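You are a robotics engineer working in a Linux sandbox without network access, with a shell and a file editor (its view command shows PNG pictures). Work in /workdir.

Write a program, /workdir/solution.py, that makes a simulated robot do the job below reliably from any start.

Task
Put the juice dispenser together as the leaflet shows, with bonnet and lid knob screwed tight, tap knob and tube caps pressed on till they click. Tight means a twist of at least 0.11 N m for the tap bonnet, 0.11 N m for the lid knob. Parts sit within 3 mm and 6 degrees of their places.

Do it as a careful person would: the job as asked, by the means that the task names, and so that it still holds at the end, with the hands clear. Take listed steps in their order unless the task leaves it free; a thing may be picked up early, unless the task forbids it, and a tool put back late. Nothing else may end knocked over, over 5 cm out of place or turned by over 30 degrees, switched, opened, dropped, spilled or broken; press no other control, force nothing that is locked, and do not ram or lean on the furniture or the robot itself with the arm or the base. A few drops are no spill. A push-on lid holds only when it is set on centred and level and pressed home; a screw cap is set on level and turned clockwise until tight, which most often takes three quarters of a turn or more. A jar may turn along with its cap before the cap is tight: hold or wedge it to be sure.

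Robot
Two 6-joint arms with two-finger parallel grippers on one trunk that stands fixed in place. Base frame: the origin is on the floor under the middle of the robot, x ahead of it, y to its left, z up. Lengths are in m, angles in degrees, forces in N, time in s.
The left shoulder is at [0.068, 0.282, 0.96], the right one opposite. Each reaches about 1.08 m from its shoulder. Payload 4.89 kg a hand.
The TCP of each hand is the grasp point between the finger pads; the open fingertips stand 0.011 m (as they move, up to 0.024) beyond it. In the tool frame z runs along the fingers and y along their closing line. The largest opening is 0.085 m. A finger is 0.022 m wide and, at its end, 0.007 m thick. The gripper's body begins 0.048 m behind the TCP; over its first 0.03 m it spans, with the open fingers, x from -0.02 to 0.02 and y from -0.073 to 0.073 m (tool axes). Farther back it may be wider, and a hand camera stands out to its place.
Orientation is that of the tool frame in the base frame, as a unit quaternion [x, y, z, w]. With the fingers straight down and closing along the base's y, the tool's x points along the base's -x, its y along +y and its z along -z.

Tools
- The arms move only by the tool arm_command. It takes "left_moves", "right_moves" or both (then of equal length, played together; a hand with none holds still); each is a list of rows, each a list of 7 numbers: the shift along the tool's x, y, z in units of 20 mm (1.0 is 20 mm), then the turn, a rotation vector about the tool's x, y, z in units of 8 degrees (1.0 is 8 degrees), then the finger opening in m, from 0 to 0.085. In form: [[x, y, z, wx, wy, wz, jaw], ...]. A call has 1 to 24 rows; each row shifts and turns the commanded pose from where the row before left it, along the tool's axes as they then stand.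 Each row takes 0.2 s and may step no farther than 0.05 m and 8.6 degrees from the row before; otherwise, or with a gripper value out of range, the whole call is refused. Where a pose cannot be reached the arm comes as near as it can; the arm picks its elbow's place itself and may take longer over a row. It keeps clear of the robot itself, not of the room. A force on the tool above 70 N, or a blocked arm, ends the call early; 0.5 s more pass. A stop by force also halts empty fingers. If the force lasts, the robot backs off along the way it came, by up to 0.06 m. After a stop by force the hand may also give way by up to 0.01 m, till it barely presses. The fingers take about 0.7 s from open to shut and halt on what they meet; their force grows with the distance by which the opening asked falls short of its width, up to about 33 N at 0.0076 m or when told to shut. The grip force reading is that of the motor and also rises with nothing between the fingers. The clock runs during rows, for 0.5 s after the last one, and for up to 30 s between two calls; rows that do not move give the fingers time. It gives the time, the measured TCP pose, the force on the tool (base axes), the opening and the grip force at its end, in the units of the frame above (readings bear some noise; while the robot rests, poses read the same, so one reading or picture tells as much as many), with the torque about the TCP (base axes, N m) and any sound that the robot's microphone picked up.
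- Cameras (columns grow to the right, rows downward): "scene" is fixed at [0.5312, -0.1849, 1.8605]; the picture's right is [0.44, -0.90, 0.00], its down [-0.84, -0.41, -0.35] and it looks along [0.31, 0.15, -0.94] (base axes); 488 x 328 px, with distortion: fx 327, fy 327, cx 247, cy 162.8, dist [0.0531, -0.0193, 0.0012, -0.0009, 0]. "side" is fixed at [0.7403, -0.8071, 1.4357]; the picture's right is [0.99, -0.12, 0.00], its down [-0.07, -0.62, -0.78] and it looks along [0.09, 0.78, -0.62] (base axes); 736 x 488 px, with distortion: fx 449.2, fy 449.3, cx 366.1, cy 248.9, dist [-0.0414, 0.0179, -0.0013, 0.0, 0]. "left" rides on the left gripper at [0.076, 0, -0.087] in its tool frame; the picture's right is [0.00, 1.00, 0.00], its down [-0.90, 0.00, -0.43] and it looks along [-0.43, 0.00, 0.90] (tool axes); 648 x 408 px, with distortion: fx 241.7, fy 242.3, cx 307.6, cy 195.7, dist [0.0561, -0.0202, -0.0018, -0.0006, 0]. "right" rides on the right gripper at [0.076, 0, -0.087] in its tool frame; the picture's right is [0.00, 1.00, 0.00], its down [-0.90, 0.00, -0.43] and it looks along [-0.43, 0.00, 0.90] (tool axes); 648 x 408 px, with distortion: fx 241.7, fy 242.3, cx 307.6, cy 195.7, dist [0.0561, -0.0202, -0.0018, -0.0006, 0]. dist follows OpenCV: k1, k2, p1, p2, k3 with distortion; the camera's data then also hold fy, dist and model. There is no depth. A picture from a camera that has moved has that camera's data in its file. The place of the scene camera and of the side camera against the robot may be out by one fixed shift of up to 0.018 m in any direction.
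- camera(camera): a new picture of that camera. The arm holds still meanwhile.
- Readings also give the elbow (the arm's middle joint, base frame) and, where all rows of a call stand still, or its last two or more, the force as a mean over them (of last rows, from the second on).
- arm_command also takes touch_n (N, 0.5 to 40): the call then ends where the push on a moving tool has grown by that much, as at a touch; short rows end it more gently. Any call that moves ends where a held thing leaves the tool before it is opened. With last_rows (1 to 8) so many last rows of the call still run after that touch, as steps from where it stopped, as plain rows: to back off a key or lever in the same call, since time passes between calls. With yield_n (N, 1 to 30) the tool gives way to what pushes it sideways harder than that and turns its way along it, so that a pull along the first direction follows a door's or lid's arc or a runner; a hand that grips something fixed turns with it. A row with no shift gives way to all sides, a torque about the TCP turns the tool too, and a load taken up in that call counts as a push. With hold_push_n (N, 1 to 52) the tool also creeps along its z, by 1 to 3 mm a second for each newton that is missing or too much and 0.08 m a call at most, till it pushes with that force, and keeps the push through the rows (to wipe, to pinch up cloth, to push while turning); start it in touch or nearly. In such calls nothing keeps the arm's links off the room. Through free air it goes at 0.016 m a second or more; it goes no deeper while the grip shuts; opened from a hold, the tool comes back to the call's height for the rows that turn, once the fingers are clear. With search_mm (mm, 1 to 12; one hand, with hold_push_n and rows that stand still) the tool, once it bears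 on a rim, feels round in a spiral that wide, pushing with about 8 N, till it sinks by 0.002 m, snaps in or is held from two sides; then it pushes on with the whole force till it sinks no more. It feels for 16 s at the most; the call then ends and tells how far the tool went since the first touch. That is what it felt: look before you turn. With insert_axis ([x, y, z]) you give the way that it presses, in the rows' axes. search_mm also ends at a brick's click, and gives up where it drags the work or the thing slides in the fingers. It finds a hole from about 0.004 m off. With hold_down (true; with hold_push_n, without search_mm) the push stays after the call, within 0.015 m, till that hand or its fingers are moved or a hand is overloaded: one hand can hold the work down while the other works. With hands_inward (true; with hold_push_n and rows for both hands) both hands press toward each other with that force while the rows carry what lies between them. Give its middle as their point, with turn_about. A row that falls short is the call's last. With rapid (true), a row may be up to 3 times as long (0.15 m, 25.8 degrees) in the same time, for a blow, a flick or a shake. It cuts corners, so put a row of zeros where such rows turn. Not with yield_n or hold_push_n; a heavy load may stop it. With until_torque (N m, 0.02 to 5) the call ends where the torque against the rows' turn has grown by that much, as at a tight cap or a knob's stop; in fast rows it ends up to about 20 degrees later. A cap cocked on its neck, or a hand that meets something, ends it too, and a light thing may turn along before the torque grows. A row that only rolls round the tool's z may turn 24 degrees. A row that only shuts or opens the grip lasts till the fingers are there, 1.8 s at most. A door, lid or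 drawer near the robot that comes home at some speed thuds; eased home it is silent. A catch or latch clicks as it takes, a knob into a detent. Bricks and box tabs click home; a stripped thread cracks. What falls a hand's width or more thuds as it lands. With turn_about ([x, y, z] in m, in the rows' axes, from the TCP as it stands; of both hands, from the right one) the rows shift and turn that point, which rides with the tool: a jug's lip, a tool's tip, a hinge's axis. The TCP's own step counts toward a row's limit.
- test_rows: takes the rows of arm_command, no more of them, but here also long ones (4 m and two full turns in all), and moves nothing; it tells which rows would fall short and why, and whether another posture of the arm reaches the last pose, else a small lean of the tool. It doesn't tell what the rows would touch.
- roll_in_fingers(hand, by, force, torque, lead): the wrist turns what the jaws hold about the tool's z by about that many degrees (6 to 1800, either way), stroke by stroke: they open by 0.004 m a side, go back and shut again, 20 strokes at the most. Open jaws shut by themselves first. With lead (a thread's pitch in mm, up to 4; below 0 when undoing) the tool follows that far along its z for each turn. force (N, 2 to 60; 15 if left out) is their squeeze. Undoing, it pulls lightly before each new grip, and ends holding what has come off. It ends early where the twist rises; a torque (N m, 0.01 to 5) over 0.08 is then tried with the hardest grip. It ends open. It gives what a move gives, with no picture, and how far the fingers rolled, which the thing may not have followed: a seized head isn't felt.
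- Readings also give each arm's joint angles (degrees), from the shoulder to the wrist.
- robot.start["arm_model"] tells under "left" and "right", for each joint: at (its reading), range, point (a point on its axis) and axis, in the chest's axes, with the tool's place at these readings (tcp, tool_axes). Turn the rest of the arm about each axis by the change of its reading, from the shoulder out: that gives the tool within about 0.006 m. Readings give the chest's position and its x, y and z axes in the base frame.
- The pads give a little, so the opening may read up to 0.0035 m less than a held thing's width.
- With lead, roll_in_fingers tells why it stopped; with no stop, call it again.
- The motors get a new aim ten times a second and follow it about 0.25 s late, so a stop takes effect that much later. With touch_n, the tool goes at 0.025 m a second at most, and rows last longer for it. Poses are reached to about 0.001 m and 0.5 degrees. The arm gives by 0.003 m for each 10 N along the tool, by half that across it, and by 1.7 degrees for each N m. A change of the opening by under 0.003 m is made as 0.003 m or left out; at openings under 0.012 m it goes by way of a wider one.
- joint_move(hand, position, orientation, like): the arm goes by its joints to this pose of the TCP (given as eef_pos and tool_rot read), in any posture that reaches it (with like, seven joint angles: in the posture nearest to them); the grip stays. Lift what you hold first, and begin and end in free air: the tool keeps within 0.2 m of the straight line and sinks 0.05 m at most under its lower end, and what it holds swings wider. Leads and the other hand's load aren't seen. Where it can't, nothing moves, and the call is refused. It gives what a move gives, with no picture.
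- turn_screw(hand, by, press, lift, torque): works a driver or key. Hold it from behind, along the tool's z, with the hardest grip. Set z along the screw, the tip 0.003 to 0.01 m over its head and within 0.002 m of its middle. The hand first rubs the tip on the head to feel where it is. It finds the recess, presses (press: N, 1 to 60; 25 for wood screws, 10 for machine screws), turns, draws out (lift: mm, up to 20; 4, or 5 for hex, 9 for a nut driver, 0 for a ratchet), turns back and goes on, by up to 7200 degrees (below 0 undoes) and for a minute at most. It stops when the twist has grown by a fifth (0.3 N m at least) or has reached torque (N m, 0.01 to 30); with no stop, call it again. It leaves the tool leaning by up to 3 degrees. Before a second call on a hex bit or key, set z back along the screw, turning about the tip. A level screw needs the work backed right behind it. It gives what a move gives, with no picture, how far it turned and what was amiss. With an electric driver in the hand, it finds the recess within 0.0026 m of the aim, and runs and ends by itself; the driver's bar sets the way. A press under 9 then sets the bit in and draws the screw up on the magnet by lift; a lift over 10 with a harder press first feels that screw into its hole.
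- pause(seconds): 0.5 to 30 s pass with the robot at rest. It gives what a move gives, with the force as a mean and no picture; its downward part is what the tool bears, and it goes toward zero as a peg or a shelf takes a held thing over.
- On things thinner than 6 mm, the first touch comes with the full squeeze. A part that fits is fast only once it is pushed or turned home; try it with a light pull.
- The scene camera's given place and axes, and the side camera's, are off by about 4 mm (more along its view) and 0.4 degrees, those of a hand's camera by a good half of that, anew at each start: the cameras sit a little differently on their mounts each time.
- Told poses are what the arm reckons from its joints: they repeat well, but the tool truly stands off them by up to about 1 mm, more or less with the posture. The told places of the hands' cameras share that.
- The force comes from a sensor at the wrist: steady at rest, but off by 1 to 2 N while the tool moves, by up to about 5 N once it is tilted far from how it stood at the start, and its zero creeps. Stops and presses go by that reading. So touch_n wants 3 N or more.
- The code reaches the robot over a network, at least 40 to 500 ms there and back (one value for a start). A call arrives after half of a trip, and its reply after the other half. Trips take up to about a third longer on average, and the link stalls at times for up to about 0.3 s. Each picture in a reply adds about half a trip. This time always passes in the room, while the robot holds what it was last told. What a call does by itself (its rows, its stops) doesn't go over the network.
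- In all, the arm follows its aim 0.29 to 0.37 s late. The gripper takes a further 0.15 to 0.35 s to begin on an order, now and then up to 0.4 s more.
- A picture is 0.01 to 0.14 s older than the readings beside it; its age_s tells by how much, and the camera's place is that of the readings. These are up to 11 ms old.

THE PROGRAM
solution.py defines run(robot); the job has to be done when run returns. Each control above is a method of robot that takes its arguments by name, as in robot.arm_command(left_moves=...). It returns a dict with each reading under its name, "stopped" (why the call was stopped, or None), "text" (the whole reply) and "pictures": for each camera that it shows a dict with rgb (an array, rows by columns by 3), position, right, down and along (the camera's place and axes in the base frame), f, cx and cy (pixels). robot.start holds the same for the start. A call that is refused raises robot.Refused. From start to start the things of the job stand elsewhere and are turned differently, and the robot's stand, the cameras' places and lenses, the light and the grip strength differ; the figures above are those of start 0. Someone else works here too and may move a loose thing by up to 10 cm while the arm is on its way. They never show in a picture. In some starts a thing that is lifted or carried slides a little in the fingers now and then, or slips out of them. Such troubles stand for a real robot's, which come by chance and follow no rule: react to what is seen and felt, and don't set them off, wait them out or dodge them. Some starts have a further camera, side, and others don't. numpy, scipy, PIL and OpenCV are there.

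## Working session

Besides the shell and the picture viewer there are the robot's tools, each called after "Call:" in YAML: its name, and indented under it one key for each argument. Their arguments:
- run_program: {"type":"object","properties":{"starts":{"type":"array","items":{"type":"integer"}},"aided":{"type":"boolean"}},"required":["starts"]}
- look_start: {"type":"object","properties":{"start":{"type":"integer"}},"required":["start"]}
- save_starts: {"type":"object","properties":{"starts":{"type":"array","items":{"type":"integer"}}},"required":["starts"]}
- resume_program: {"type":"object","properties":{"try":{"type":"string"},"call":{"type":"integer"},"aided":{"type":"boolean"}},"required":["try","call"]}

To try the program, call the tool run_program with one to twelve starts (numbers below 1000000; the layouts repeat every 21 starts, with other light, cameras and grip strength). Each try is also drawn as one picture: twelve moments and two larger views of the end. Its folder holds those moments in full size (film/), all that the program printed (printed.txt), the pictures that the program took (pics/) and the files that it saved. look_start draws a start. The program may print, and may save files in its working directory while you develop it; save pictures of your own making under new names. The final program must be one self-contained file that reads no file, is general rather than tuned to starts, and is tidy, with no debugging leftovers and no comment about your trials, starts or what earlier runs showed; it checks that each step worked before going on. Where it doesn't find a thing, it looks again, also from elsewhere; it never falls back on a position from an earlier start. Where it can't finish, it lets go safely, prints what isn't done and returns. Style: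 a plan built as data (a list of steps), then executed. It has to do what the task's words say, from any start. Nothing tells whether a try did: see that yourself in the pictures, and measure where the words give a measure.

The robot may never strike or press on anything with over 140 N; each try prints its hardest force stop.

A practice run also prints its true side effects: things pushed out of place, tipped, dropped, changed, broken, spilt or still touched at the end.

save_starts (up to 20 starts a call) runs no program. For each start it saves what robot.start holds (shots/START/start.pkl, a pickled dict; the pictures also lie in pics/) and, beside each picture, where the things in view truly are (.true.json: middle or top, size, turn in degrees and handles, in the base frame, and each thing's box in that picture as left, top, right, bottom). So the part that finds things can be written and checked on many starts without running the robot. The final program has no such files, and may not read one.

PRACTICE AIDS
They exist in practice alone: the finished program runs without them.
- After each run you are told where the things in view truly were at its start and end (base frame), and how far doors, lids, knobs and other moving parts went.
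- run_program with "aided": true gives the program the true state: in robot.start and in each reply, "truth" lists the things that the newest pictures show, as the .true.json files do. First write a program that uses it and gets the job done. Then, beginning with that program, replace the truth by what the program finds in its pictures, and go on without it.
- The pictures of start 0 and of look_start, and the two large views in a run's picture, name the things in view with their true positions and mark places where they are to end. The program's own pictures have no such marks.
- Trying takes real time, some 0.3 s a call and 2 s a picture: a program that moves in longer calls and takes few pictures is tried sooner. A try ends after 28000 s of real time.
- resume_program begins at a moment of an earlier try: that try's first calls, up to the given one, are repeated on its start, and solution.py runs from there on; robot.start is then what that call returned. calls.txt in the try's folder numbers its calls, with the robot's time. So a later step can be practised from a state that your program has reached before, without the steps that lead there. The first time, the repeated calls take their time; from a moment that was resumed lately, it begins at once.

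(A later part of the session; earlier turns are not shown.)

```bash
cd /workdir && cat src/d_motion.py src/e_grasps.py
```

```text
# ---------------------------------------------------------------- the room and the arms

class Room:
    """Where the table and the things on it are, which parts sit on which and which may have tipped over,
    and whether all that is known for sure."""

    def __init__(self, table):
        self.table = table
        self.things = {}
        self.hosts = {}
        self.upset = set()
        self.known = False

    def without(self, *names):
        return {name: pose for name, pose in self.things.items() if name not in names}

    def stack(self, name, pose):
        """A thing at that pose, with all the parts that sit on it: {name: pose}."""
        stack = {name: pose}
        for part, host in self.hosts.items():
            if host == name:
                stack.update(self.stack(part, pose @ self.things[name].inv() @ self.things[part]))
        return stack

    def move(self, name, pose):
        self.things.update(self.stack(name, pose))

    def sights(self, name, pose, views):
        """What the views would show of that stack: (view, outline in the thing's frame) pairs."""
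        stack = self.stack(name, pose)
        things = {**self.things, **stack}
        sights = [(view, np.vstack([placed(pose.inv() @ at, seen_outline(part, at, view, things))
                                    for part, at in stack.items()])) for view in views]
        return [(view, outline) for view, outline in sights if len(outline) >= 8]

    @contextmanager
    def imagined(self):
        """Whatever is changed within is undone afterwards."""
        real = self.things, self.hosts
        self.things, self.hosts = dict(self.things), dict(self.hosts)
        try:
            yield
        finally:
            self.things, self.hosts = real

    def holds(self, points, margin=0.0):
        """Whether the points lie over the table."""
        return bool((np.abs((self.table.inv() @ points)[..., :2]) < TABLE_HALF - margin).all())

    def fits(self, name, pose):
        """Whether the part could be there: clear of the others, and not inside the tank."""
        in_tank = name not in ("stand", "tank") and "tank" in self.things and norm(self.things["tank"].p - pose.p) < 0.075
        return not in_tank and self.clearance(balls_round(name, pose), ("table", "leaflet", *self.stack(name, pose))).min() > -0.008

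    def clearance(self, balls, skip=()):
        """For each ball, the gap to the nearest of table, walls and things."""
        centres, radii = balls[..., :3], balls[..., 3]
        local = self.table.inv() @ centres
        gap = np.minimum(TABLE_HALF[0] + 0.02 - local[..., 0], TABLE_HALF[1] + 0.24 + local[..., 1])
        if "table" not in skip:
            gap = np.minimum(gap, local[..., 2])
        for name, pose in self.things.items():
            if name not in skip:
                near = norm(centres - pose.p) < extent(name) + radii + 0.1
                gap[near] = np.minimum(gap[near], distance_to(name, pose, centres[near]))
        return gap - radii

    def skyline(self, *skip):
        """A height above every part, wherever it may have been moved to."""
        tops = [heights(name, pose)[1] for name, pose in self.without("leaflet", *skip).items()]
        return max([heights("tank", self.table)[1], *tops]) + 0.015


def apart(first, second):
    """Gaps between each posture of one arm and each of the other, both given as rows of balls."""
    a, b = first[:, None, -19:, None], second[None, :, None, -19:]
    return (norm(a[..., :3] - b[..., :3]) - a[..., 3] - b[..., 3]).min((2, 3))


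class Arm:
    def __init__(self, robot, name, room):
        self.robot, self.name, self.room = robot, name, room
        self.side = 1 if name == "left" else -1
        self.home = self.station = Pose((0.42, 0.33 * self.side, 1.08), tool_rot(0))
        self.other = None
        self.mount = None
        self.jaw = OPEN
        self.load = self.in_hand = self.source = None
        self.clicked = False
        self.read(robot.start)
        self.aim = self.first = self.pose

    def read(self, reply):
        self.stopped = reply.get("stopped")
        self.pose = Pose(reply[self.name + "_eef_pos"], Rotation.from_quat(reply[self.name + "_tool_rot"]).as_matrix())
        self.force = np.array(reply[self.name + "_contact_force"], float)
        self.torque = np.array(reply[self.name + "_torque"], float)
        self.width = reply[self.name + "_gripper_width"]
        self.clicked |= bool(re.search("heard.*(snap|click)", reply.get("text", "")))
        if self.load:
            self.room.things[self.load] = self.pose @ self.in_hand
            if self.width < 0.0008 or "left the tool" in (self.stopped or ""):
                lost, self.load, self.aim = self.load, None, self.pose
                self.room.things[lost] = grounded(lost, self.room.things[lost])
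                self.room.upset.add(lost)
                raise Trouble(f"the {lost} slipped out of the fingers")

    def send(self, rows, **options):
        """Plays rows and keeps track of the commanded pose. Tells why they were stopped, if they were."""
        moves = {self.name + "_moves": [[float(v) for v in (*row, self.jaw)] for row in rows]}
        self.read(self.robot.arm_command(**moves, **options))
        for row in rows:
            self.aim = self.aim @ Pose(0.02 * np.array(row[:3]), rot(8 * np.array(row[3:])))
        off, turn = self.pose.p - self.aim.p, rotvec(self.pose.R @ self.aim.R.T)
        share = 1.0 if self.stopped or norm(off) > 0.001 or norm(turn) > 0.6 else 0.3
        self.aim = Pose(self.aim.p + share * off, rot(share * turn) @ self.aim.R)
        return self.stopped

    def follow(self, poses, **options):
        for k in range(0, len(poses), 24):
            steps = [a.inv() @ b for a, b in zip([self.aim] + poses[k:], poses[k:k + 24])]
            if self.send([[*step.p / 0.02, *rotvec(step.R) / 8] for step in steps], **options):
                break
        return self.stopped

    def line(self, goal, step=0.02):
        if self.follow(between(self.aim, goal, step, 8)):
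            raise Trouble(f"the {self.name} arm met something")

    def feel(self, goal, force, step=0.005):
        """Goes slowly toward the goal. Tells whether it met something."""
        return bool(self.follow(between(self.aim, goal, step, 8), touch_n=force))

    def set_jaw(self, opening):
        if opening != self.jaw:
            self.jaw = opening
            self.send([STILL] * 2)
            self.aim = self.pose

    def picture(self):
        self.read(self.robot.pause(seconds=0.5))
        self.aim = self.pose
        return self.robot.camera(camera=self.name)["pictures"][self.name]

    def look(self):
        return View(self.picture(), self.pose, self.width, self.mount)

    def reaches(self, poses, spare=0.008):
        reach, bend, roll, _ = posture(self.side, poses)
        return (reach > spare) & (np.abs(roll) < 170) & (bend > 20) & (bend < 160)

    def balls(self, poses, opening, loaded=False):
        """For each pose, balls round the load, the hand and the arm."""
        balls = hand_balls(opening)
        if loaded:
            balls = np.vstack([balls_round(self.load, self.in_hand), balls])
        hand = np.array([np.c_[pose @ balls[:, :3], balls[:, 3]] for pose in poses])
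        return np.concatenate([hand, posture(self.side, poses)[3]], 1)

    def ball_gaps(self, poses, opening, skip=(), loaded=False):
        balls = self.balls(poses, opening, loaded)
        to_other = apart(balls, self.other.balls([self.other.station], OPEN))[:, 0] - 0.03
        return np.c_[self.room.clearance(balls, skip), to_other]

    def gaps(self, poses):
        """For each pose, the smallest gap between the arm as it is now and anything else."""
        return self.ball_gaps(poses, max(self.jaw, self.width), (self.load,), bool(self.load)).min(1)

    def lowest(self, poses):
        """For each pose, the height of the lowest point of hand and load."""
        balls = self.balls(poses, max(self.jaw, self.width), bool(self.load))
        return (balls[..., 2] - balls[..., 3]).min(1)

    def at_heights(self, poses, levels, slant=False):
        """The poses moved to those heights, straight or along the fingers, and drawn in to stay within reach."""
        poses = [pose.shifted((z - pose.p[2]) * (pose.R[:, 2] / pose.R[2, 2] if slant and z > pose.p[2] else UP))
                 for pose, z in zip(poses, levels)]
        for _ in range(6):
            lacks = 0.005 - posture(self.side, poses)[0]
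            if lacks.max() < 0.001:
                break
            poses = [pose.shifted(1.1 * max(lack, 0) * heading(bearing(arm_base(self.side) - pose.p)))
                     for pose, lack in zip(poses, lacks)]
        return poses

    def rise(self, height):
        self.line(self.at_heights([self.aim], [self.aim.p[2] + height])[0], 0.01)

    def track(self, goal, bulge):
        """Poses from here to the goal along a bow that bulges sideways by that much, without the wrist wrapping."""
        for long_way in (False, True):
            poses = [self.aim] + between(self.aim, goal, 0.03 if self.load else 0.04, 8, long_way)
            if np.abs(np.diff(posture(self.side, poses)[2])).max() < 90:
                break
        aside = bulge * heading(bearing(goal.p - self.aim.p) + 90)
        return [pose.shifted(np.sin(t) * aside) for pose, t in zip(poses, np.linspace(0, np.pi, len(poses)))]

    def way_over(self, track, margin, slant):
        """Poses that follow the track, rising once to clear all by the margin. None if they cannot.

        A load is carried no higher than need be; an empty hand stays above all parts.
        """
        start, goal = track[0], track[-1]
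        own = np.array([pose.p[2] for pose in track])
        levels = own - self.lowest(track) + TABLE_Z + 0.025
        if not (self.load and self.room.known):
            levels = np.maximum(own - self.lowest(track) + self.room.skyline(self.load), own)
        levels[[0, -1]] = np.maximum(levels, own)[[0, -1]]
        blocked = np.arange(len(track))
        while len(blocked) and levels.max() < 1.4:
            blocked = blocked[self.gaps(self.at_heights([track[k] for k in blocked], levels[blocked], slant)) < margin]
            levels[blocked] += 0.015
        levels = maximum_filter1d(levels, 3)
        levels = np.minimum(np.maximum.accumulate(levels), np.maximum.accumulate(levels[::-1])[::-1])
        up, down = np.arange(own[0], levels[0], 0.04)[1:], np.arange(own[-1], levels[-1], 0.04)[:0:-1]
        stops = [start, *self.at_heights([start] * len(up) + track + [goal] * len(down), [*up, *levels, *down], slant), goal]
        poses = [pose for a, b in zip(stops, stops[1:]) if b is goal or norm(b.p - a.p) > 0.001 or b.R is not a.R
                 for pose in between(a, b, 3 * margin, 8.3)]
        wanted = np.full(len(poses), 0.003)
        for end, gap in zip((start, goal), self.gaps([start, goal])):
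            wanted = np.minimum(wanted, [gap - 0.002 + max(norm(pose.p - end.p) - 0.13, 0) for pose in poses])
        free = not len(blocked) and (posture(self.side, poses)[0] > 0).all() and (self.gaps(poses) > wanted).all()
        return poses if free else None

    def hazard(self, poses):
        """How bad it would be to lose the load on this way: high up, near the table's edge or over the tank."""
        places = np.array([pose @ self.in_hand.p for pose in poses])
        over_tank = norm((places - self.room.things["tank"].p)[:, :2]) < 0.09
        near_edge = np.array([not self.room.holds(place, 0.07) for place in places])
        return (places[:, 2] - TABLE_Z + 0.08 + 0.3 * over_tank + 0.3 * near_edge).sum()

    def route(self, goal):
        """Poses of a free way to the goal, or None."""
        bulges = norm((goal.p - self.aim.p)[:2]) * np.array([0, 0.2, -0.2, 0.4, -0.4])
        for margin, slant in product((0.016, 0.006), (False, True)):
            ways = filter(None, (self.way_over(self.track(goal, bulge), margin, slant) for bulge in bulges))
            way = min(ways, key=self.hazard, default=None) if self.load else next(ways, None)
            if way:
                return way
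        return None

    def travel(self, goal):
        """Goes to the goal by a free way, feeling its way where it ends among the parts."""
        if self.other.station is self.other.home and goal is not self.home:
            self.other.park()
        poses = self.route(goal)
        if not poses:
            raise Trouble(f"the {self.name} arm finds no free way")
        open_air = self.lowest(poses) > self.room.skyline(self.load) - 0.002
        if self.load and self.room.known:
            open_air |= np.array([norm((pose.p - goal.p)[:2]) > 0.06 for pose in poses])
        fast = np.flatnonzero([True, *open_air])[-1]
        if self.follow(poses[:fast]) or self.follow(poses[fast:], touch_n=8):
            raise Trouble(f"the {self.name} arm met something on its way")

    def park(self):
        if norm(self.pose.p - self.home.p) > 0.02:
            self.travel(self.home)


# ---------------------------------------------------------------- grasps

@dataclass(frozen=True)
class Grip:
    """How a part is held (mm, in its frame, or in that of the part on its head if `flipped`).

    The fingertips reach down to `tips`, their lower corners to `floor` when they lean. At `spots` off
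    the part's axis the fingers close along the radius, or turned from it by `turn`.
    """
    width: float
    tips: float
    floor: float
    spots: tuple = ((0, 0),)
    turn: float = 0.0
    lean: int = 60
    flipped: bool = False

    @property
    def opening(self):
        return max(self.width + 16, 22) * MM


def rim_spots(radius, angles):
    return tuple(tuple(radius * heading(angle)[:2]) for angle in angles)


def end_spots(y):
    return (0, y), (0, -y)


def either_way_up(grip, **changes):
    return [grip, replace(grip, flipped=True, **changes)]


GRIPS = {
    "stand": [Grip(5.4, 114.5, 114.5, rim_spots(78.6, range(30, 331, 15)), lean=30)],
    "pan": [Grip(2.8, 8, 6, end_spots(48.6)), *either_way_up(Grip(56, 4, 2.5, end_spots(32), 90))],
    "grate": [Grip(2.4, 19, 18, end_spots(44.6)), *either_way_up(Grip(48.6, 4, 2.5, end_spots(28), 90))],
    "tank": [Grip(3.7, 103, 103, rim_spots(73.2, range(0, 360, 15)), lean=30)],
    "plunger": [Grip(6, 38, 31)],
    "bonnet": either_way_up(Grip(40, 2.5, 2.5)),
    "tap knob": either_way_up(Grip(24.5, 8, 2.5), tips=2.5),
    "ice tube": either_way_up(Grip(40, 85, 75)),
    "infuser": either_way_up(Grip(32, 85, 75)),
    "ice cap": either_way_up(Grip(46.6, 2.5, 2.5)),
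    "infuser cap": either_way_up(Grip(38.6, 2.5, 2.5)),
    "lid": [Grip(28, 14.5, 14.5)],
    "lid knob": either_way_up(Grip(33.6, 10, 2.5), tips=2.5),
}


@dataclass
class Grasp:
    """A tool pose in a part's frame. Grasps of one kind differ only by the part's symmetry."""
    grip: Grip
    lean: float
    kind: tuple
    pose: Pose


@cache
def grasps(name):
    found = []
    for number, grip in enumerate(GRIPS[name]):
        frame = end_for_end(name) if grip.flipped else Pose()
        for spot, lean in product(grip.spots, sorted(range(-grip.lean, grip.lean + 1, 10), key=abs)):
            sine, cosine = abs(np.sin(np.radians(lean))), np.cos(np.radians(lean))
            lift = max(11 * sine - (grip.tips - grip.floor), 0)
            yaws = range(0, 360, 15) if is_round(name) else bearing(spot) + grip.turn + np.array([90, -90])
            for way, yaw in enumerate(yaws):
                R = tool_rot(yaw, lean)
                tips = (*spot, grip.tips + lift) + np.sign(lean) * lift * sine * cosine * heading(yaw)
                kind = (number, lean, way, spot)[:2 if is_round(name) else 3 if len(grip.spots) == 2 else 4]
                found.append(Grasp(grip, lean, kind, frame @ Pose(tips * MM - tip_reach(grip.width * MM) * R[:, 2], R)))
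    return found


def standoff(name, pose):
    """How far above its grasp the hand looks at the part."""
    return min(np.ptp(heights(name, pose)), 0.032) + 0.023


def crowding(gaps):
    """A cost for each row of gaps round the hand."""
    lack = np.maximum(0.015 - gaps, 0) ** 2
    return 2e4 * lack.max(1) + 4e3 * lack.sum(1)


def strain(arm, tools):
    """A cost for each pose, by how near it is to the arm's limits."""
    spare, _, roll, _ = posture(arm.side, tools)
    return np.abs(roll) / 180 + 50 * np.maximum(0.03 - spare, 0)


def usable_grasps(arm, name, pose, rise):
    """The grasps by which the arm can hold the part at that pose and raise it that far, as (cost, grasp) pairs."""
    for grip in GRIPS[name]:
        hand = hand_balls(grip.width * MM)
        options = [(grasp, pose @ grasp.pose) for grasp in grasps(name) if grasp.grip is grip]
        options = [(grasp, tool) for grasp, tool in options if tool.R[2, 2] < -0.45 and abs(tool.R[2, 1]) < 0.45
                   and (hand[:, :3] @ tool.R[2] - hand[:, 3]).min() + tool.p[2] > TABLE_Z + 0.001]
        for height in (0, rise):
            options = options and list(compress(options, arm.reaches([tool.raised(height) for _, tool in options])))
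        if not options:
            continue
        tools = [tool for _, tool in options]
        gaps = np.min([arm.ball_gaps([tool.raised(height) for tool in tools], opening, (name, "table"))
                       for height, opening in [(0, grip.width * MM), *product((0, 0.025, 0.06), [grip.opening])]], 0)
        for (grasp, tool), cost, gap in zip(options, crowding(gaps) + strain(arm, tools), gaps.min(1)):
            if gap > 0.001:
                yield cost + (180 - tool.tilt) / 8 + 20 * abs(tool.R[2, 1]) + grip.turn / 30, grasp
```

```bash
cd /workdir && cat src/f_plan.py
```

```text
# ---------------------------------------------------------------- the plan

@dataclass
class Seat:
    """Where a part belongs on its host (mm). Its heights above that place: `entry`, where it meets the host
    if it misses; `loose`, where it lies till it is fastened; `hover`, from where it goes straight down.
    A `blind` seat is hidden by the part in the hand."""
    host: str
    at: tuple
    entry: float
    hover: float
    loose: float = 0.0
    blind: bool = False


SEATS = {
    "pan": Seat("stand", (130, 0, 12), entry=5, hover=40),
    "grate": Seat("pan", (0, 0, 4), entry=16, hover=50),
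    "tank": Seat("stand", (0, 0, 112), entry=14, hover=45),
    "plunger": Seat("tank", (125, 0, 16), entry=30, hover=60),
    "bonnet": Seat("plunger", (0, 0, 18), entry=40, hover=75, loose=11),
    "tap knob": Seat("plunger", (0, 0, 48), entry=10, hover=45, loose=1),
    "ice tube": Seat("tank", (0, -34, 4), entry=17, hover=150),
    "infuser": Seat("tank", (0, 36, 4), entry=17, hover=150),
    "ice cap": Seat("ice tube", (0, 0, 103), entry=9, hover=55, loose=1),
    "infuser cap": Seat("infuser", (0, 0, 103), entry=9, hover=55, loose=1),
    "lid": Seat("tank", (0, 0, 127), entry=8, hover=55, blind=True),
    "lid knob": Seat("lid", (0, 0, 26), entry=12, hover=45, loose=3),
}


@dataclass
class Step:
    """An action of the job on a part. `push` (N) bears on a part while it is screwed on;
    `steady` is what the other hand holds down meanwhile."""
    action: str
    part: str
    push: float = 0.0
    steady: str = ""

    def __str__(self):
        return f"{self.action} the {self.part}"


PLAN = [
    Step("position", "stand"),
    Step("place", "pan"),
    Step("place", "grate"),
    Step("place", "tank"),
    Step("place", "plunger"),
    Step("place", "bonnet"),
    Step("screw", "bonnet", push=3),
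    Step("place", "tap knob"),
    Step("press", "tap knob", steady="tank"),
    Step("place", "ice tube"),
    Step("place", "infuser"),
    Step("place", "ice cap"),
    Step("press", "ice cap"),
    Step("place", "infuser cap"),
    Step("press", "infuser cap"),
    Step("place", "lid"),
    Step("place", "lid knob"),
    Step("screw", "lid knob", push=15),
    Step("centre", "bonnet"),
]

RELAY_COST = 6.0
TUMBLED = 30


@dataclass
class Carry:
    """A way to take a part by one grasp and put it at `goal` by another of the same kind."""
    cost: float
    arm: Arm
    take: Grasp
    put: Grasp
    goal: Pose


def cheapest(carries):
    return min(filter(None, carries), key=lambda carry: carry.cost, default=None)


class Planner:
    """Works out which arm does what from where. It moves nothing. `whim` varies its choices."""

    def __init__(self, room, arms):
        self.room, self.arms = room, arms
        self.whim, self.dice = 0.0, np.random.default_rng(0)

    def seat(self, name):
        host = self.room.things[SEATS[name].host]
        return upright(*host @ (np.array(SEATS[name].at) * MM), host.yaw)

    def holds(self, name, pose, rise=0.0):
        """The best grasp of each kind by which a part can be held at that pose: {(arm, kind): (cost, grasp)}."""
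        found = [(cost + self.whim * self.dice.random(), arm, grasp) for arm in self.arms
                 for cost, grasp in usable_grasps(arm, name, pose, max(rise, standoff(name, pose)))]
        return {(arm, grasp.kind): (cost, grasp) for cost, arm, grasp in sorted(found, key=lambda hold: -hold[0])}

    @staticmethod
    def carry(takes, puts, goal, extra=0.0):
        return cheapest(Carry(takes[key][0] + puts[key][0] + extra, key[0], takes[key][1], puts[key][1], goal)
                        for key in takes if key in puts)

    def blockers(self, name):
        """The fewest loose parts that have to make room before a hand can get at a part. None if that is no help."""
        room, pose = self.room, self.room.things[name]
        others = sorted(room.without(name, "stand", "leaflet", *room.hosts), key=lambda other: norm(room.things[other].p - pose.p))
        for some in chain.from_iterable(combinations(others[:4], count) for count in range(3)):
            with room.imagined():
                if all(self.holds(part, room.things.pop(part)) for part in (*some[::-1], name)):
                    return some[::-1]
        return None

    def free_places(self, name, ways, stand_poses=()):
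        """For each free spot on the table, the handiest first: the poses with room for a part lying in these ways."""
        radius = max(norm(solid.half) + solid.r for solid in SHAPES[name]) * MM
        spots = self.room.table @ level_grid(TABLE_HALF - radius - 0.06, 0.02).reshape(-1, 3)
        balls = np.stack([np.c_[spots + height * UP, np.full(len(spots), radius)] for height in (0.01, 0.06, 0.13)])
        gap = self.room.clearance(balls, ("table", name)).min(0)
        for pose in stand_poses:
            gap = np.minimum(gap, distance_to("stand", pose, balls[..., :3]).min(0) - radius)
        reach = np.sort([norm((spots - arm_base(arm.side))[:, :2]) for arm in self.arms], 0)
        cost = np.maximum(reach - [[0.75], [0.85]], 0).sum(0) + 3 * np.maximum(0.08 - gap, 0)
        cost += 0.15 * (norm(spots - self.room.things[name].p) + norm(spots - self.room.things["stand"].p))
        cost += 0.02 * self.whim * self.dice.random(len(spots))
        cost[gap < 0.025] = np.inf
        while np.isfinite(cost.min()):
            spot = spots[cost.argmin()]
            cost[norm(spots - spot) < 0.06] = np.inf
            poses = [upright(*spot, self.room.things["stand"].yaw + yaw) @ way
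                     for way in ways for yaw in range(0, 360, 45 if turnable(name, way) else 360)]
            yield [pose for pose in poses if self.room.clearance(balls_round(name, pose), ("table", name)).min() > 0.02
                   and all(gap_between(name, pose, "stand", other) > 0.02 for other in stand_poses)]

    def next_carry(self, name):
        """The carry that brings a part to its seat or, if that is awkward, to a place from where it is easier."""
        seat = self.seat(name)
        takes, puts = self.holds(name, self.room.things[name]), self.holds(name, seat, SEATS[name].hover * MM)
        if not takes or not puts:
            raise Trouble(f"no hand can get at the {name}" + ("'s seat" if takes else ""))
        puts = {key: (cost + (grasp.lean / 8) ** 2, grasp) for key, (cost, grasp) in puts.items()}
        best = self.carry(takes, puts, seat)
        least = sum(min(cost for cost, _ in holds.values()) for holds in (takes, puts)) + RELAY_COST
        for pose in islice(chain.from_iterable(self.free_places(name, [Pose()])), 56):
            if best and best.cost < least + 4:
                break
            holds = self.holds(name, pose)
            onward = self.carry(holds, puts, seat)
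            best = cheapest([best, self.carry(takes, holds, pose, RELAY_COST + (onward.cost if onward else 100))])
        if not best:
            raise Trouble(f"the {name} cannot be carried anywhere")
        return best

    def toward_upright(self, name, takes, poses):
        """The first carry of the cheapest chain over these poses that ends at an upright one."""
        holds = {pose: self.holds(name, pose) for pose in poses}
        to_go = {pose: 0.0 for pose in poses if pose.tilt < 1}
        for _ in range(2):
            for pose in poses:
                carry = cheapest(self.carry(holds[pose], holds[goal], goal, rest) for goal, rest in to_go.items())
                if carry:
                    to_go[pose] = min(to_go.get(pose, np.inf), carry.cost + RELAY_COST)
        return cheapest(self.carry(takes, holds[goal], goal, rest) for goal, rest in to_go.items())

    def carry_aside(self, name, stand_poses=()):
        """The first of the carries that leave a part upright at a free place on the table."""
        pose = self.room.things[name]
        takes = self.holds(name, pose)
        if not takes:
            raise Trouble(f"no hand can get at the {name}")
        places = self.free_places(name, rests(name) if pose.tilt > TUMBLED else [Pose()], stand_poses)
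        carries = (self.toward_upright(name, takes, poses) for poses in places)
        best = min(islice(filter(None, carries), 4), key=lambda carry: carry.cost // 3, default=None)
        if not best:
            raise Trouble(f"there is no free place for the {name}")
        return best

    def upright_yaws(self, arm, name, tcp, opening, gap):
        """The longest run of yaws at which the hand, fingers down, is free at that place and can come from above."""
        yaws = np.arange(0, 360, 3)
        tools = [Pose(tcp, tool_rot(yaw)) for yaw in yaws]
        free = arm.reaches(tools) & arm.reaches([tool.raised(0.06) for tool in tools])
        free &= arm.ball_gaps(tools, opening, (name, SEATS[name].host)).min(1) > gap
        yaws, free = np.roll(yaws, -free.argmin()), np.roll(free, -free.argmin())
        return np.unwrap(max(np.split(yaws, np.flatnonzero(~free)), key=len)[1:], period=360)

    def stroke(self, name):
        """How to screw a part: the arm, its pose where a stroke begins and the stroke's angle. None if none can."""
        tcp = self.seat(name) @ grasps(name)[0].pose.p + 0.004 * UP
        runs = {arm: self.upright_yaws(arm, name, tcp, GRIPS[name][0].opening, 0.003) for arm in self.arms}
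        arm = max(runs, key=lambda arm: min(len(runs[arm]), 50) - 10 * norm(tcp - arm_base(arm.side)))
        if len(runs[arm]) < 12:
            return None
        angle = min(np.ptp(runs[arm]), 120)
        return arm, Pose(tcp, tool_rot(runs[arm].mean() + angle / 2)), angle

    def pressing(self, step):
        """How to press a part: the arm, its pose at the touch, and that of the other hand on what it steadies.
        None if none can."""
        top = self.seat(step.part).p + 2 * middle(step.part) + tip_reach(0) * UP
        ways = []
        for arm in self.arms:
            tools = [Pose(top, tool_rot(yaw)) for yaw in self.upright_yaws(arm, step.part, top, 0, 0.004)[::4]]
            if not tools:
                continue
            costs = crowding(arm.ball_gaps(tools, 0, (step.part,))) + strain(arm, tools)
            if not step.steady:
                ways += [(cost, arm, tool, None) for cost, tool in zip(costs, tools)]
                continue
            held = self.room.things[step.steady]
            for grasp_cost, grasp in usable_grasps(arm.other, step.steady, held, standoff(step.steady, held)):
                touch = grasp.pose.raised(2 * middle(step.steady)[2] - grasp.grip.floor * MM)
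                lever = norm((held @ touch.p - top)[:2])
                gaps = apart(arm.other.balls([held @ touch], OPEN), arm.balls(tools + [t.raised(0.1) for t in tools], OPEN))
                ways += [(cost + grasp_cost - 100 * min(gap, 0.09) - 150 * lever, arm, tool, touch)
                         for cost, tool, gap in zip(costs, tools, gaps.reshape(2, -1).min(0)) if gap > 0.04 and lever > 0.17]
        return min(ways, key=lambda way: way[0] + self.whim * self.dice.random())[1:] if ways else None

    def centring(self, name):
        """The arm that can best put its fingers left and right of a part on the tap, and that pose in the stand's frame."""
        stand = self.room.things["stand"]
        pose = Pose(self.seat("tank") @ self.room.things["tank"].inv() @ self.seat(name).p, stand.R)
        ways = [(cost + 30 * abs(grasp.pose.R[0, 1]), arm, stand.inv() @ pose @ grasp.pose) for arm in self.arms
                for cost, grasp in usable_grasps(arm, name, pose, 0.05) if abs(grasp.pose.R[1, 1]) > 0.8]
        if not ways:
            raise Trouble(f"no hand can get at the {name}")
        return min(ways, key=lambda way: way[0])[1:]

    def in_the_way(self, way, steps):
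        """The loose parts that have to be moved first if the stand is slid along these poses and the steps are done there.

        None if they cannot be moved, or the steps cannot be done there with some reach to spare.
        """
        room = self.room
        with room.imagined():
            movers = [name for name, pose in room.without("stand", "leaflet", *room.hosts).items()
                      if any(gap_between(name, pose, "stand", other) < 0.02 for other in way[1:])]
            room.things = room.without(*movers)
            room.move("stand", way[-1].shifted((0.02 if way[1:] else 0.008, 0, 0)))
            for step in steps:
                if step.action == "place":
                    if not self.holds(step.part, self.seat(step.part), SEATS[step.part].hover * MM):
                        return None
                    if step.part not in movers and not self.holds(step.part, room.things[step.part]):
                        movers.append(step.part)
                    room.things[step.part] = self.seat(step.part)
                elif step.action == "screw" and not self.stroke(step.part):
                    return None
                elif step.action == "press" and not self.pressing(step):
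                    return None
        return None if any(self.blockers(name) is None for name in movers) else movers

    def slide(self, start, goal):
        """The carry that slides the stand, pulling it by its rim so that it does not swing round."""
        centre, along = np.array([*SHAPES["stand"][0].at, 0]) * MM, heading(bearing(start.inv() @ goal.p))
        takes = {key: (cost + 100 * abs(np.cross(grasp.pose.p - centre, along)[2]) - 40 * grasp.pose.p @ along, grasp)
                 for key, (cost, grasp) in self.holds("stand", start).items()}
        carry = self.carry(takes, self.holds("stand", goal), goal)
        if not carry:
            raise Trouble("no hand can slide the stand")
        return carry

    def site(self, steps):
        """The shortest slide of the stand to where both arms can do the steps: its poses and the parts in the way."""
        room, stand = self.room, self.room.things["stand"]
        shifts, tried = shift_grid((320, 320, 0), 10), []
        axis, tap = (np.sort([norm((stand @ point + shifts - arm_base(arm.side))[:, :2]) for arm in self.arms], 0)
                     for point in ((0, 0, 0), np.array(SEATS["plunger"].at) * MM))
        stretch = np.max([axis[0] - 0.83, 0.5 * (axis[1] - 0.92), tap[0] - 0.87, 0 * tap[0]], 0)
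        corners = room.table.inv() @ (stand @ hull("stand") + shifts[:, None])
        brink = np.maximum(np.abs(corners[..., :2]) - TABLE_HALF + 0.015, 0).max((1, 2))
        cost = 0.5 * norm(shifts) + 1.5 * stretch + shifts.any(1) * (0.02 + 10 * brink)
        for k in np.argsort(cost):
            shift, goal = shifts[k], stand.shifted(shifts[k])
            if max(stretch[k], brink[k]) > 0.04 or any(norm(shift - other) < 0.025 for other in tried):
                continue
            if shift.any() and gap_between("stand", goal, "leaflet", room.things["leaflet"]) < 0.02:
                continue
            way = [stand.shifted(share * shift) for share in np.linspace(0, 1, 1 + int(np.ceil(norm(shift) / 0.02)))]
            movers = self.in_the_way(way, steps)
            if movers is not None:
                return way, movers
            tried.append(shift)
            if len(tried) == 60:
                break
        raise Trouble("there is no place where both arms can work on the stand")
```

```bash
cd /workdir && cat src/h_job.py
```

```text
# ---------------------------------------------------------------- the job

# Rounds of shifts and twists at which a part is tried if it does not enter.
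PECKS = [[(max(k - 1, 0) ** 0.5 * spread * MM * heading(137.5 * k + 500 * spread), wrap(11.5 * k, 30)) for k in range(10)]
         for spread in (0.42, 0.55, 0.48, 0.8)]
SNUG, TIGHT = 0.15, 0.28
HARDEST_PRESS = 50.0
ATTEMPTS = 10


class Job:
    def __init__(self, robot):
        self.robot = robot
        self.room = Room(None)
        self.arms = [Arm(robot, name, self.room) for name in ("left", "right")]
        self.arms[0].other, self.arms[1].other = self.arms[::-1]
        self.planner = Planner(self.room, self.arms)
        self.eyes = Eyes(robot, self.room, self.arms, self.planner)
        self.todo = list(PLAN)

    # ---- handling

    def take(self, arm, name, grasp):
        """Looks at a part from just above and grips it. Tells how it lies in the hand."""
        things, width = self.room.things, grasp.grip.width
        above = standoff(name, things[name])
        arm.set_jaw(grasp.grip.opening)
        arm.travel((things[name] @ grasp.pose).raised(above))
        for _ in range(3):
            if self.eyes.locate(arm.look(), name) < 0.003:
                break
            arm.line((things[name] @ grasp.pose).raised(above))
        else:
            raise Trouble(f"the {name} does not stay in one place")
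        tool = things[name] @ grasp.pose
        arm.line(tool.raised(above - 0.015))
        if arm.feel(tool, 5) and arm.pose.p[2] - tool.p[2] > 0.003:
            raise Trouble(f"the fingers met something at the {name}")
        in_hand = arm.pose.inv() @ things[name]
        arm.set_jaw(0.0)
        if not max(width - 4, 1) < arm.width / MM < width + 3:
            arm.set_jaw(grasp.grip.opening)
            raise Trouble(f"the fingers did not get hold of the {name}")
        return in_hand.shifted((0, -(in_hand @ grasp.pose.p)[1], 0))

    def pick(self, name, carry):
        """Takes and lifts a part, and makes sure that it sits well in the fingers."""
        arm = carry.arm
        arm.in_hand = self.take(arm, name, carry.take) @ carry.take.pose @ carry.put.pose.inv()
        arm.load, arm.source = name, arm.pose @ arm.in_hand
        arm.clicked = arm.other.clicked = False
        grasped = arm.aim
        try:
            if arm.feel(grasped.raised(0.025), 10):
                raise Trouble(f"the {name} does not come free")
            slide, tilt = self.eyes.spot_load(arm, arm.look())
            if slide > 0.004 or tilt > 5:
                raise Trouble(f"the {name} slid in the fingers")
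        except Trouble:
            if arm.load:
                arm.feel(grasped, 4, 0.003)
                self.let_go(arm, name)
                self.room.things[name] = arm.source
            raise
        self.eyes.watch()

    def let_go(self, arm, name):
        arm.load = None
        arm.set_jaw(min(max(arm.width + 0.016, 0.022), OPEN))
        arm.rise(standoff(name, self.room.things[name]))

    def put_down(self, arm, goal):
        """Sets the load on the table."""
        name, tool = arm.load, goal @ arm.in_hand.inv()
        arm.travel(tool.raised(0.03))
        if not arm.feel(tool.raised(0.003), 4):
            arm.feel(tool.raised(-0.006), 3, 0.0015)
        self.let_go(arm, name)
        self.room.things[name] = goal

    def make_room(self, name, stand_poses=()):
        """Moves away what keeps the hands from a part, leaving as much room before it as the stand would take."""
        place = self.room.things[name].p
        before = upright(*place[:2], TABLE_Z, bearing(arm_base(np.sign(place[1])) - place))
        for other in self.planner.blockers(name) or ():
            self.set_aside(other, [*stand_poses, before])

    def set_aside(self, name, stand_poses=()):
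        """Stands a part upright at a free place, by way of its side if it lies on its head."""
        self.make_room(name, stand_poses)
        for _ in range(4):
            tumbled = self.room.things[name].tilt > TUMBLED
            carry = self.planner.carry_aside(name, stand_poses)
            self.pick(name, carry)
            self.put_down(carry.arm, carry.goal)
            if tumbled:
                find = self.eyes.inspect(name, carry.goal)
                if find.merit < FOUND:
                    raise Trouble(f"the {name} did not stay where it was put")
                self.room.things[name] = find.pose
            if self.room.things[name].tilt < TUMBLED:
                return
        raise Trouble(f"the {name} does not stand upright")

    def hold_down(self, arm, name, touch):
        """Bears on a part with shut fingertips at `touch`, a pose in its frame, till the hand moves again."""
        arm.set_jaw(0.0)
        arm.travel((self.room.things[name] @ touch).raised(0.025))
        self.eyes.locate(arm.look(), name)
        tool = self.room.things[name] @ touch
        arm.line(tool.raised(0.01))
        if not arm.feel(tool.raised(-0.006), 4):
            raise Trouble(f"the fingertips did not meet the {name}")
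        arm.station = arm.pose
        arm.send([STILL] * 10, hold_push_n=22, hold_down=True, insert_axis=(-UP @ arm.aim.R).tolist())

    def insert(self, arm, pecks):
        """Lowers the load into its seat, gently trying these pecks while it meets the rim. Tells whether it is in."""
        name, seat, home = arm.load, SEATS[arm.load], self.planner.seat(arm.load)
        tool = home @ arm.in_hand.inv()
        aims = [tool.turned(twist * is_round(name), home.p).shifted(shift) for shift, twist in pecks]
        gaps = arm.ball_gaps(aims, arm.width + 0.016, (name,)).min(1)
        if arm.ball_gaps([tool], arm.width, (name,)).min() < -0.002:
            raise Trouble(f"the {name} sits too crooked in the fingers")
        arm.line(tool.raised(arm.aim.p[2] - tool.p[2]))
        if arm.feel(tool.raised((seat.entry + 4) * MM), 5):
            raise Trouble(f"the {name} met something above its seat")
        for aim in compress(aims, gaps > min(gaps[0] - 0.002, 0.001)):
            arm.line(aim.raised((seat.entry + 2) * MM))
            idle = arm.force[2]
            if not arm.feel(aim.raised((seat.entry - 3) * MM), 3, 0.001) and arm.force[2] - idle < 1.5:
                arm.feel(aim.raised((seat.loose - 2.5) * MM), 3, 0.002)
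                if (arm.pose.p - tool.p)[2] < min(seat.loose + 5, (seat.entry + seat.loose) / 2) * MM:
                    return True
            arm.line(aim.raised((seat.entry + 2) * MM))
        arm.line(tool.raised(seat.hover * MM))
        return False

    # ---- the steps

    def position(self, step):
        """Slides the stand, if need be, to where both arms can work on it."""
        for _ in range(4):
            way, movers = self.planner.site(self.todo)
            for name in movers:
                self.set_aside(name, way)
            if len(way) == 1:
                return
            carry = self.planner.slide(way[0], way[-1])
            arm = carry.arm
            self.take(arm, step.part, carry.take)
            arm.line(arm.aim.raised(0.003))
            blocked = arm.feel(arm.aim.shifted((way[-1].p - self.room.things[step.part].p) * (1, 1, 0)), 25)
            arm.line(arm.aim.raised(-0.002))
            self.let_go(arm, step.part)
            self.room.move(step.part, way[-1].shifted((arm.pose.p - way[-1] @ carry.take.pose.p) * (1, 1, 0)))
            if blocked:
                raise Trouble("the stand does not slide")
            self.eyes.spot(arm.look(), step.part, 2 * np.array(LOOSE))
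            self.eyes.stand_back()
        raise Trouble("the stand does not come to its place")

    def place(self, step):
        name, seat = step.part, SEATS[step.part]
        if self.eyes.seated(name):
            return
        if self.room.things[name].tilt > TUMBLED:
            self.set_aside(name)
        self.make_room(name)
        for _ in range(4):
            carry = self.planner.next_carry(name)
            if norm(carry.goal.p - self.planner.seat(name).p) < 0.001:
                break
            self.pick(name, carry)
            self.put_down(carry.arm, carry.goal)
        else:
            raise Trouble(f"the {name} cannot be brought to its seat")
        arm, hover = carry.arm, (carry.goal @ carry.put.pose).raised(seat.hover * MM)
        if seat.blind:
            arm.set_jaw(carry.put.grip.opening)
            arm.travel(hover)
            self.eyes.locate(arm.look(), seat.host)
        self.pick(name, carry)
        arm.travel(hover)
        for pecks in PECKS:
            view = arm.look()
            self.eyes.spot_load(arm, view)
            if not seat.blind:
                self.eyes.locate(view, seat.host)
            if self.insert(arm, pecks):
                break
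        else:
            raise Trouble(f"the {name} does not enter its seat")
        self.let_go(arm, name)
        self.eyes.check_seat(arm, name)

    def screw(self, step):
        name, grip = step.part, GRIPS[step.part][0]
        stroke = self.planner.stroke(name)
        if not stroke:
            raise Trouble(f"no hand can turn the {name}")
        arm, start, angle = stroke
        arm.set_jaw(grip.opening)
        arm.travel(start.turned(-angle / 2).raised(0.05))
        start = start.shifted((self.eyes.check_seat(arm, name) - start.p) * (1, 1, 0))
        arm.line(start.raised(0.04))
        if arm.feel(start, 5):
            raise Trouble(f"the fingers met something at the {name}")
        snug = tight = False
        for _ in range(int(2000 / angle)):
            arm.line(start)
            idle = arm.torque[2]
            arm.set_jaw(0.0)
            if abs(arm.width / MM - grip.width) > 4:
                raise Trouble(f"the fingers did not get hold of the {name}")
            if snug:
                for _ in range(int(min(angle, 36) / 2)):
                    arm.send([(0, 0, 0, 0, 0, 2 / 8), STILL], hold_push_n=step.push)
                    tight = arm.torque[2] - idle > TIGHT
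                    if tight:
                        break
                snug = False
            else:
                count = int(np.ceil(angle / 8))
                rows = [STILL] * 3 + [(0, 0, 0, 0, 0, angle / count / 8)] * count
                snug = bool(arm.send(rows, hold_push_n=step.push, until_torque=SNUG))
            arm.send([(0, 0, -0.015 * step.push, 0, 0, 0)])
            arm.set_jaw(grip.opening)
            if tight:
                break
        arm.rise(0.045)
        if not tight:
            raise Trouble(f"the {name} does not get tight")
        self.room.move(name, self.planner.seat(name))
        self.eyes.check_seat(arm, name, screwed=True)

    def press(self, step):
        name = step.part
        if any(arm.clicked for arm in self.arms):
            return
        way = self.planner.pressing(step)
        if not way:
            raise Trouble(f"no hand can press the {name}")
        arm, tool, touch = way
        if step.steady:
            self.hold_down(arm.other, step.steady, touch)
        arm.set_jaw(0.0)
        arm.travel(tool.raised(0.035))
        tool = tool.shifted((self.eyes.check_seat(arm, name) - tool.p) * (1, 1, 0))
        arm.line(tool.raised(0.01))
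        idle = arm.force[2]
        if not arm.feel(tool.raised(-0.008), 4):
            raise Trouble(f"the fingertips did not meet the {name}")
        for _ in range(16):
            if arm.clicked or arm.force[2] - idle > HARDEST_PRESS:
                break
            arm.send([(0, 0, 0.1, 0, 0, 0)])
        arm.send([(0, 0, -1, 0, 0, 0)])
        arm.line(tool.raised(0.035))
        if not arm.clicked:
            raise Trouble(f"the {name} did not click")
        self.eyes.check_seat(arm, name)
        if step.steady:
            self.clear_hands()

    def centre(self, step):
        """Takes out the play that the tank has in the stand's notch, by narrowing the fingers round a part of the tap."""
        name, width, things = step.part, GRIPS[step.part][0].width * MM, self.room.things
        for allowed in (1.3, 1.8, 2.5):
            if abs((things["stand"].inv() @ self.planner.seat("plunger").p)[1]) < allowed * MM:
                return
            arm, grasp = self.planner.centring(name)
            arm.set_jaw(width + 0.028)
            arm.travel((things["stand"] @ grasp).raised(0.06))
            self.eyes.locate(arm.look(), "tank")
            arm.line((things["stand"] @ grasp).raised(0.03))
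            if arm.feel(things["stand"] @ grasp, 4):
                raise Trouble(f"the fingers met something at the {name}")
            for slack in (14, 7, 0.5, 28):
                arm.set_jaw(width + slack * MM)
            arm.rise(0.06)
            self.eyes.locate(arm.look(), "tank")
        raise Trouble("the tap does not come to the middle of its notch")

    # ---- seeing it through

    def unload(self, arm):
        """Sets the load back where it was taken from or, if that was tried, at a free place."""
        name, source, arm.source = arm.load, arm.source, None
        places = [source] if source and heights(name, source)[0] < TABLE_Z + 0.003 else []
        ways = [rest.turned(yaw) for rest in rests(name) for yaw in range(0, 360, 360 if turnable(name, rest) else 45)]
        for place in chain(places, chain.from_iterable(self.planner.free_places(name, ways))):
            tool = place @ arm.in_hand.inv()
            if (tool.R[2, 2] < -0.45 and arm.reaches([tool], 0)[0] and
                    arm.ball_gaps([tool], arm.width + 0.016, (name,)).min() > -0.001 and arm.route(tool.raised(0.03))):
                return self.put_down(arm, place)
        raise Trouble(f"there is no free place for the {name}")

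    def clear_hands(self):
        """Sets down what is held and takes both hands away from the work."""
        for arm in sorted(self.arms, key=lambda arm: (not arm.load, arm.station is not arm.home)):
            if arm.station is not arm.home:
                arm.station = arm.home
                arm.send([(*(0.3 * UP @ arm.aim.R), 0, 0, 0)])
            if arm.load:
                self.unload(arm)
            elif arm.jaw == 0 and arm.width > 0.001:
                arm.set_jaw(min(max(arm.width + 0.016, 0.022), OPEN))
                arm.rise(0.04)
            arm.park()

    def do(self, step, attempt):
        """One attempt at a step. After any trouble it begins with a fresh look at everything."""
        self.planner.whim = 4.0 * max(attempt - 1, 0)
        if not self.room.known:
            if self.room.table:
                self.clear_hands()
            self.room.upset.update([step.part] if attempt > 1 else [])
            self.eyes.survey()
            if step is not PLAN[0] and "tank" not in self.room.hosts and not self.eyes.seated("tank"):
                self.position(PLAN[0])
        if step.action in ("screw", "press") and step.part not in self.room.hosts:
            self.place(step)
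        getattr(self, step.action)(step)

    def persist(self, what, attempts, action):
        """Repeats an action till it works. Tells whether it did."""
        for attempt in range(attempts):
            try:
                action(attempt)
                return True
            except (Trouble, self.robot.Refused) as trouble:
                print(f"Trying to {what}: {trouble}")
                self.room.known = False
        return False

    def work(self):
        while self.todo and self.persist(self.todo[0], ATTEMPTS, lambda attempt: self.do(self.todo[0], attempt)):
            self.todo.pop(0)
        if not self.persist("take the hands away", 3, lambda attempt: self.clear_hands()):
            for arm in self.arms:
                if arm.load:
                    arm.load = None
                    arm.feel(arm.aim.raised(TABLE_Z - arm.aim.p[2]), 4)
                    arm.set_jaw(min(arm.width + 0.02, OPEN))
                    arm.feel(arm.aim.raised(0.1), 8)


def run(robot):
    job = Job(robot)
    job.work()
    print("Not done: " + ", ".join(map(str, job.todo)) if job.todo else "The dispenser is put together.")
```

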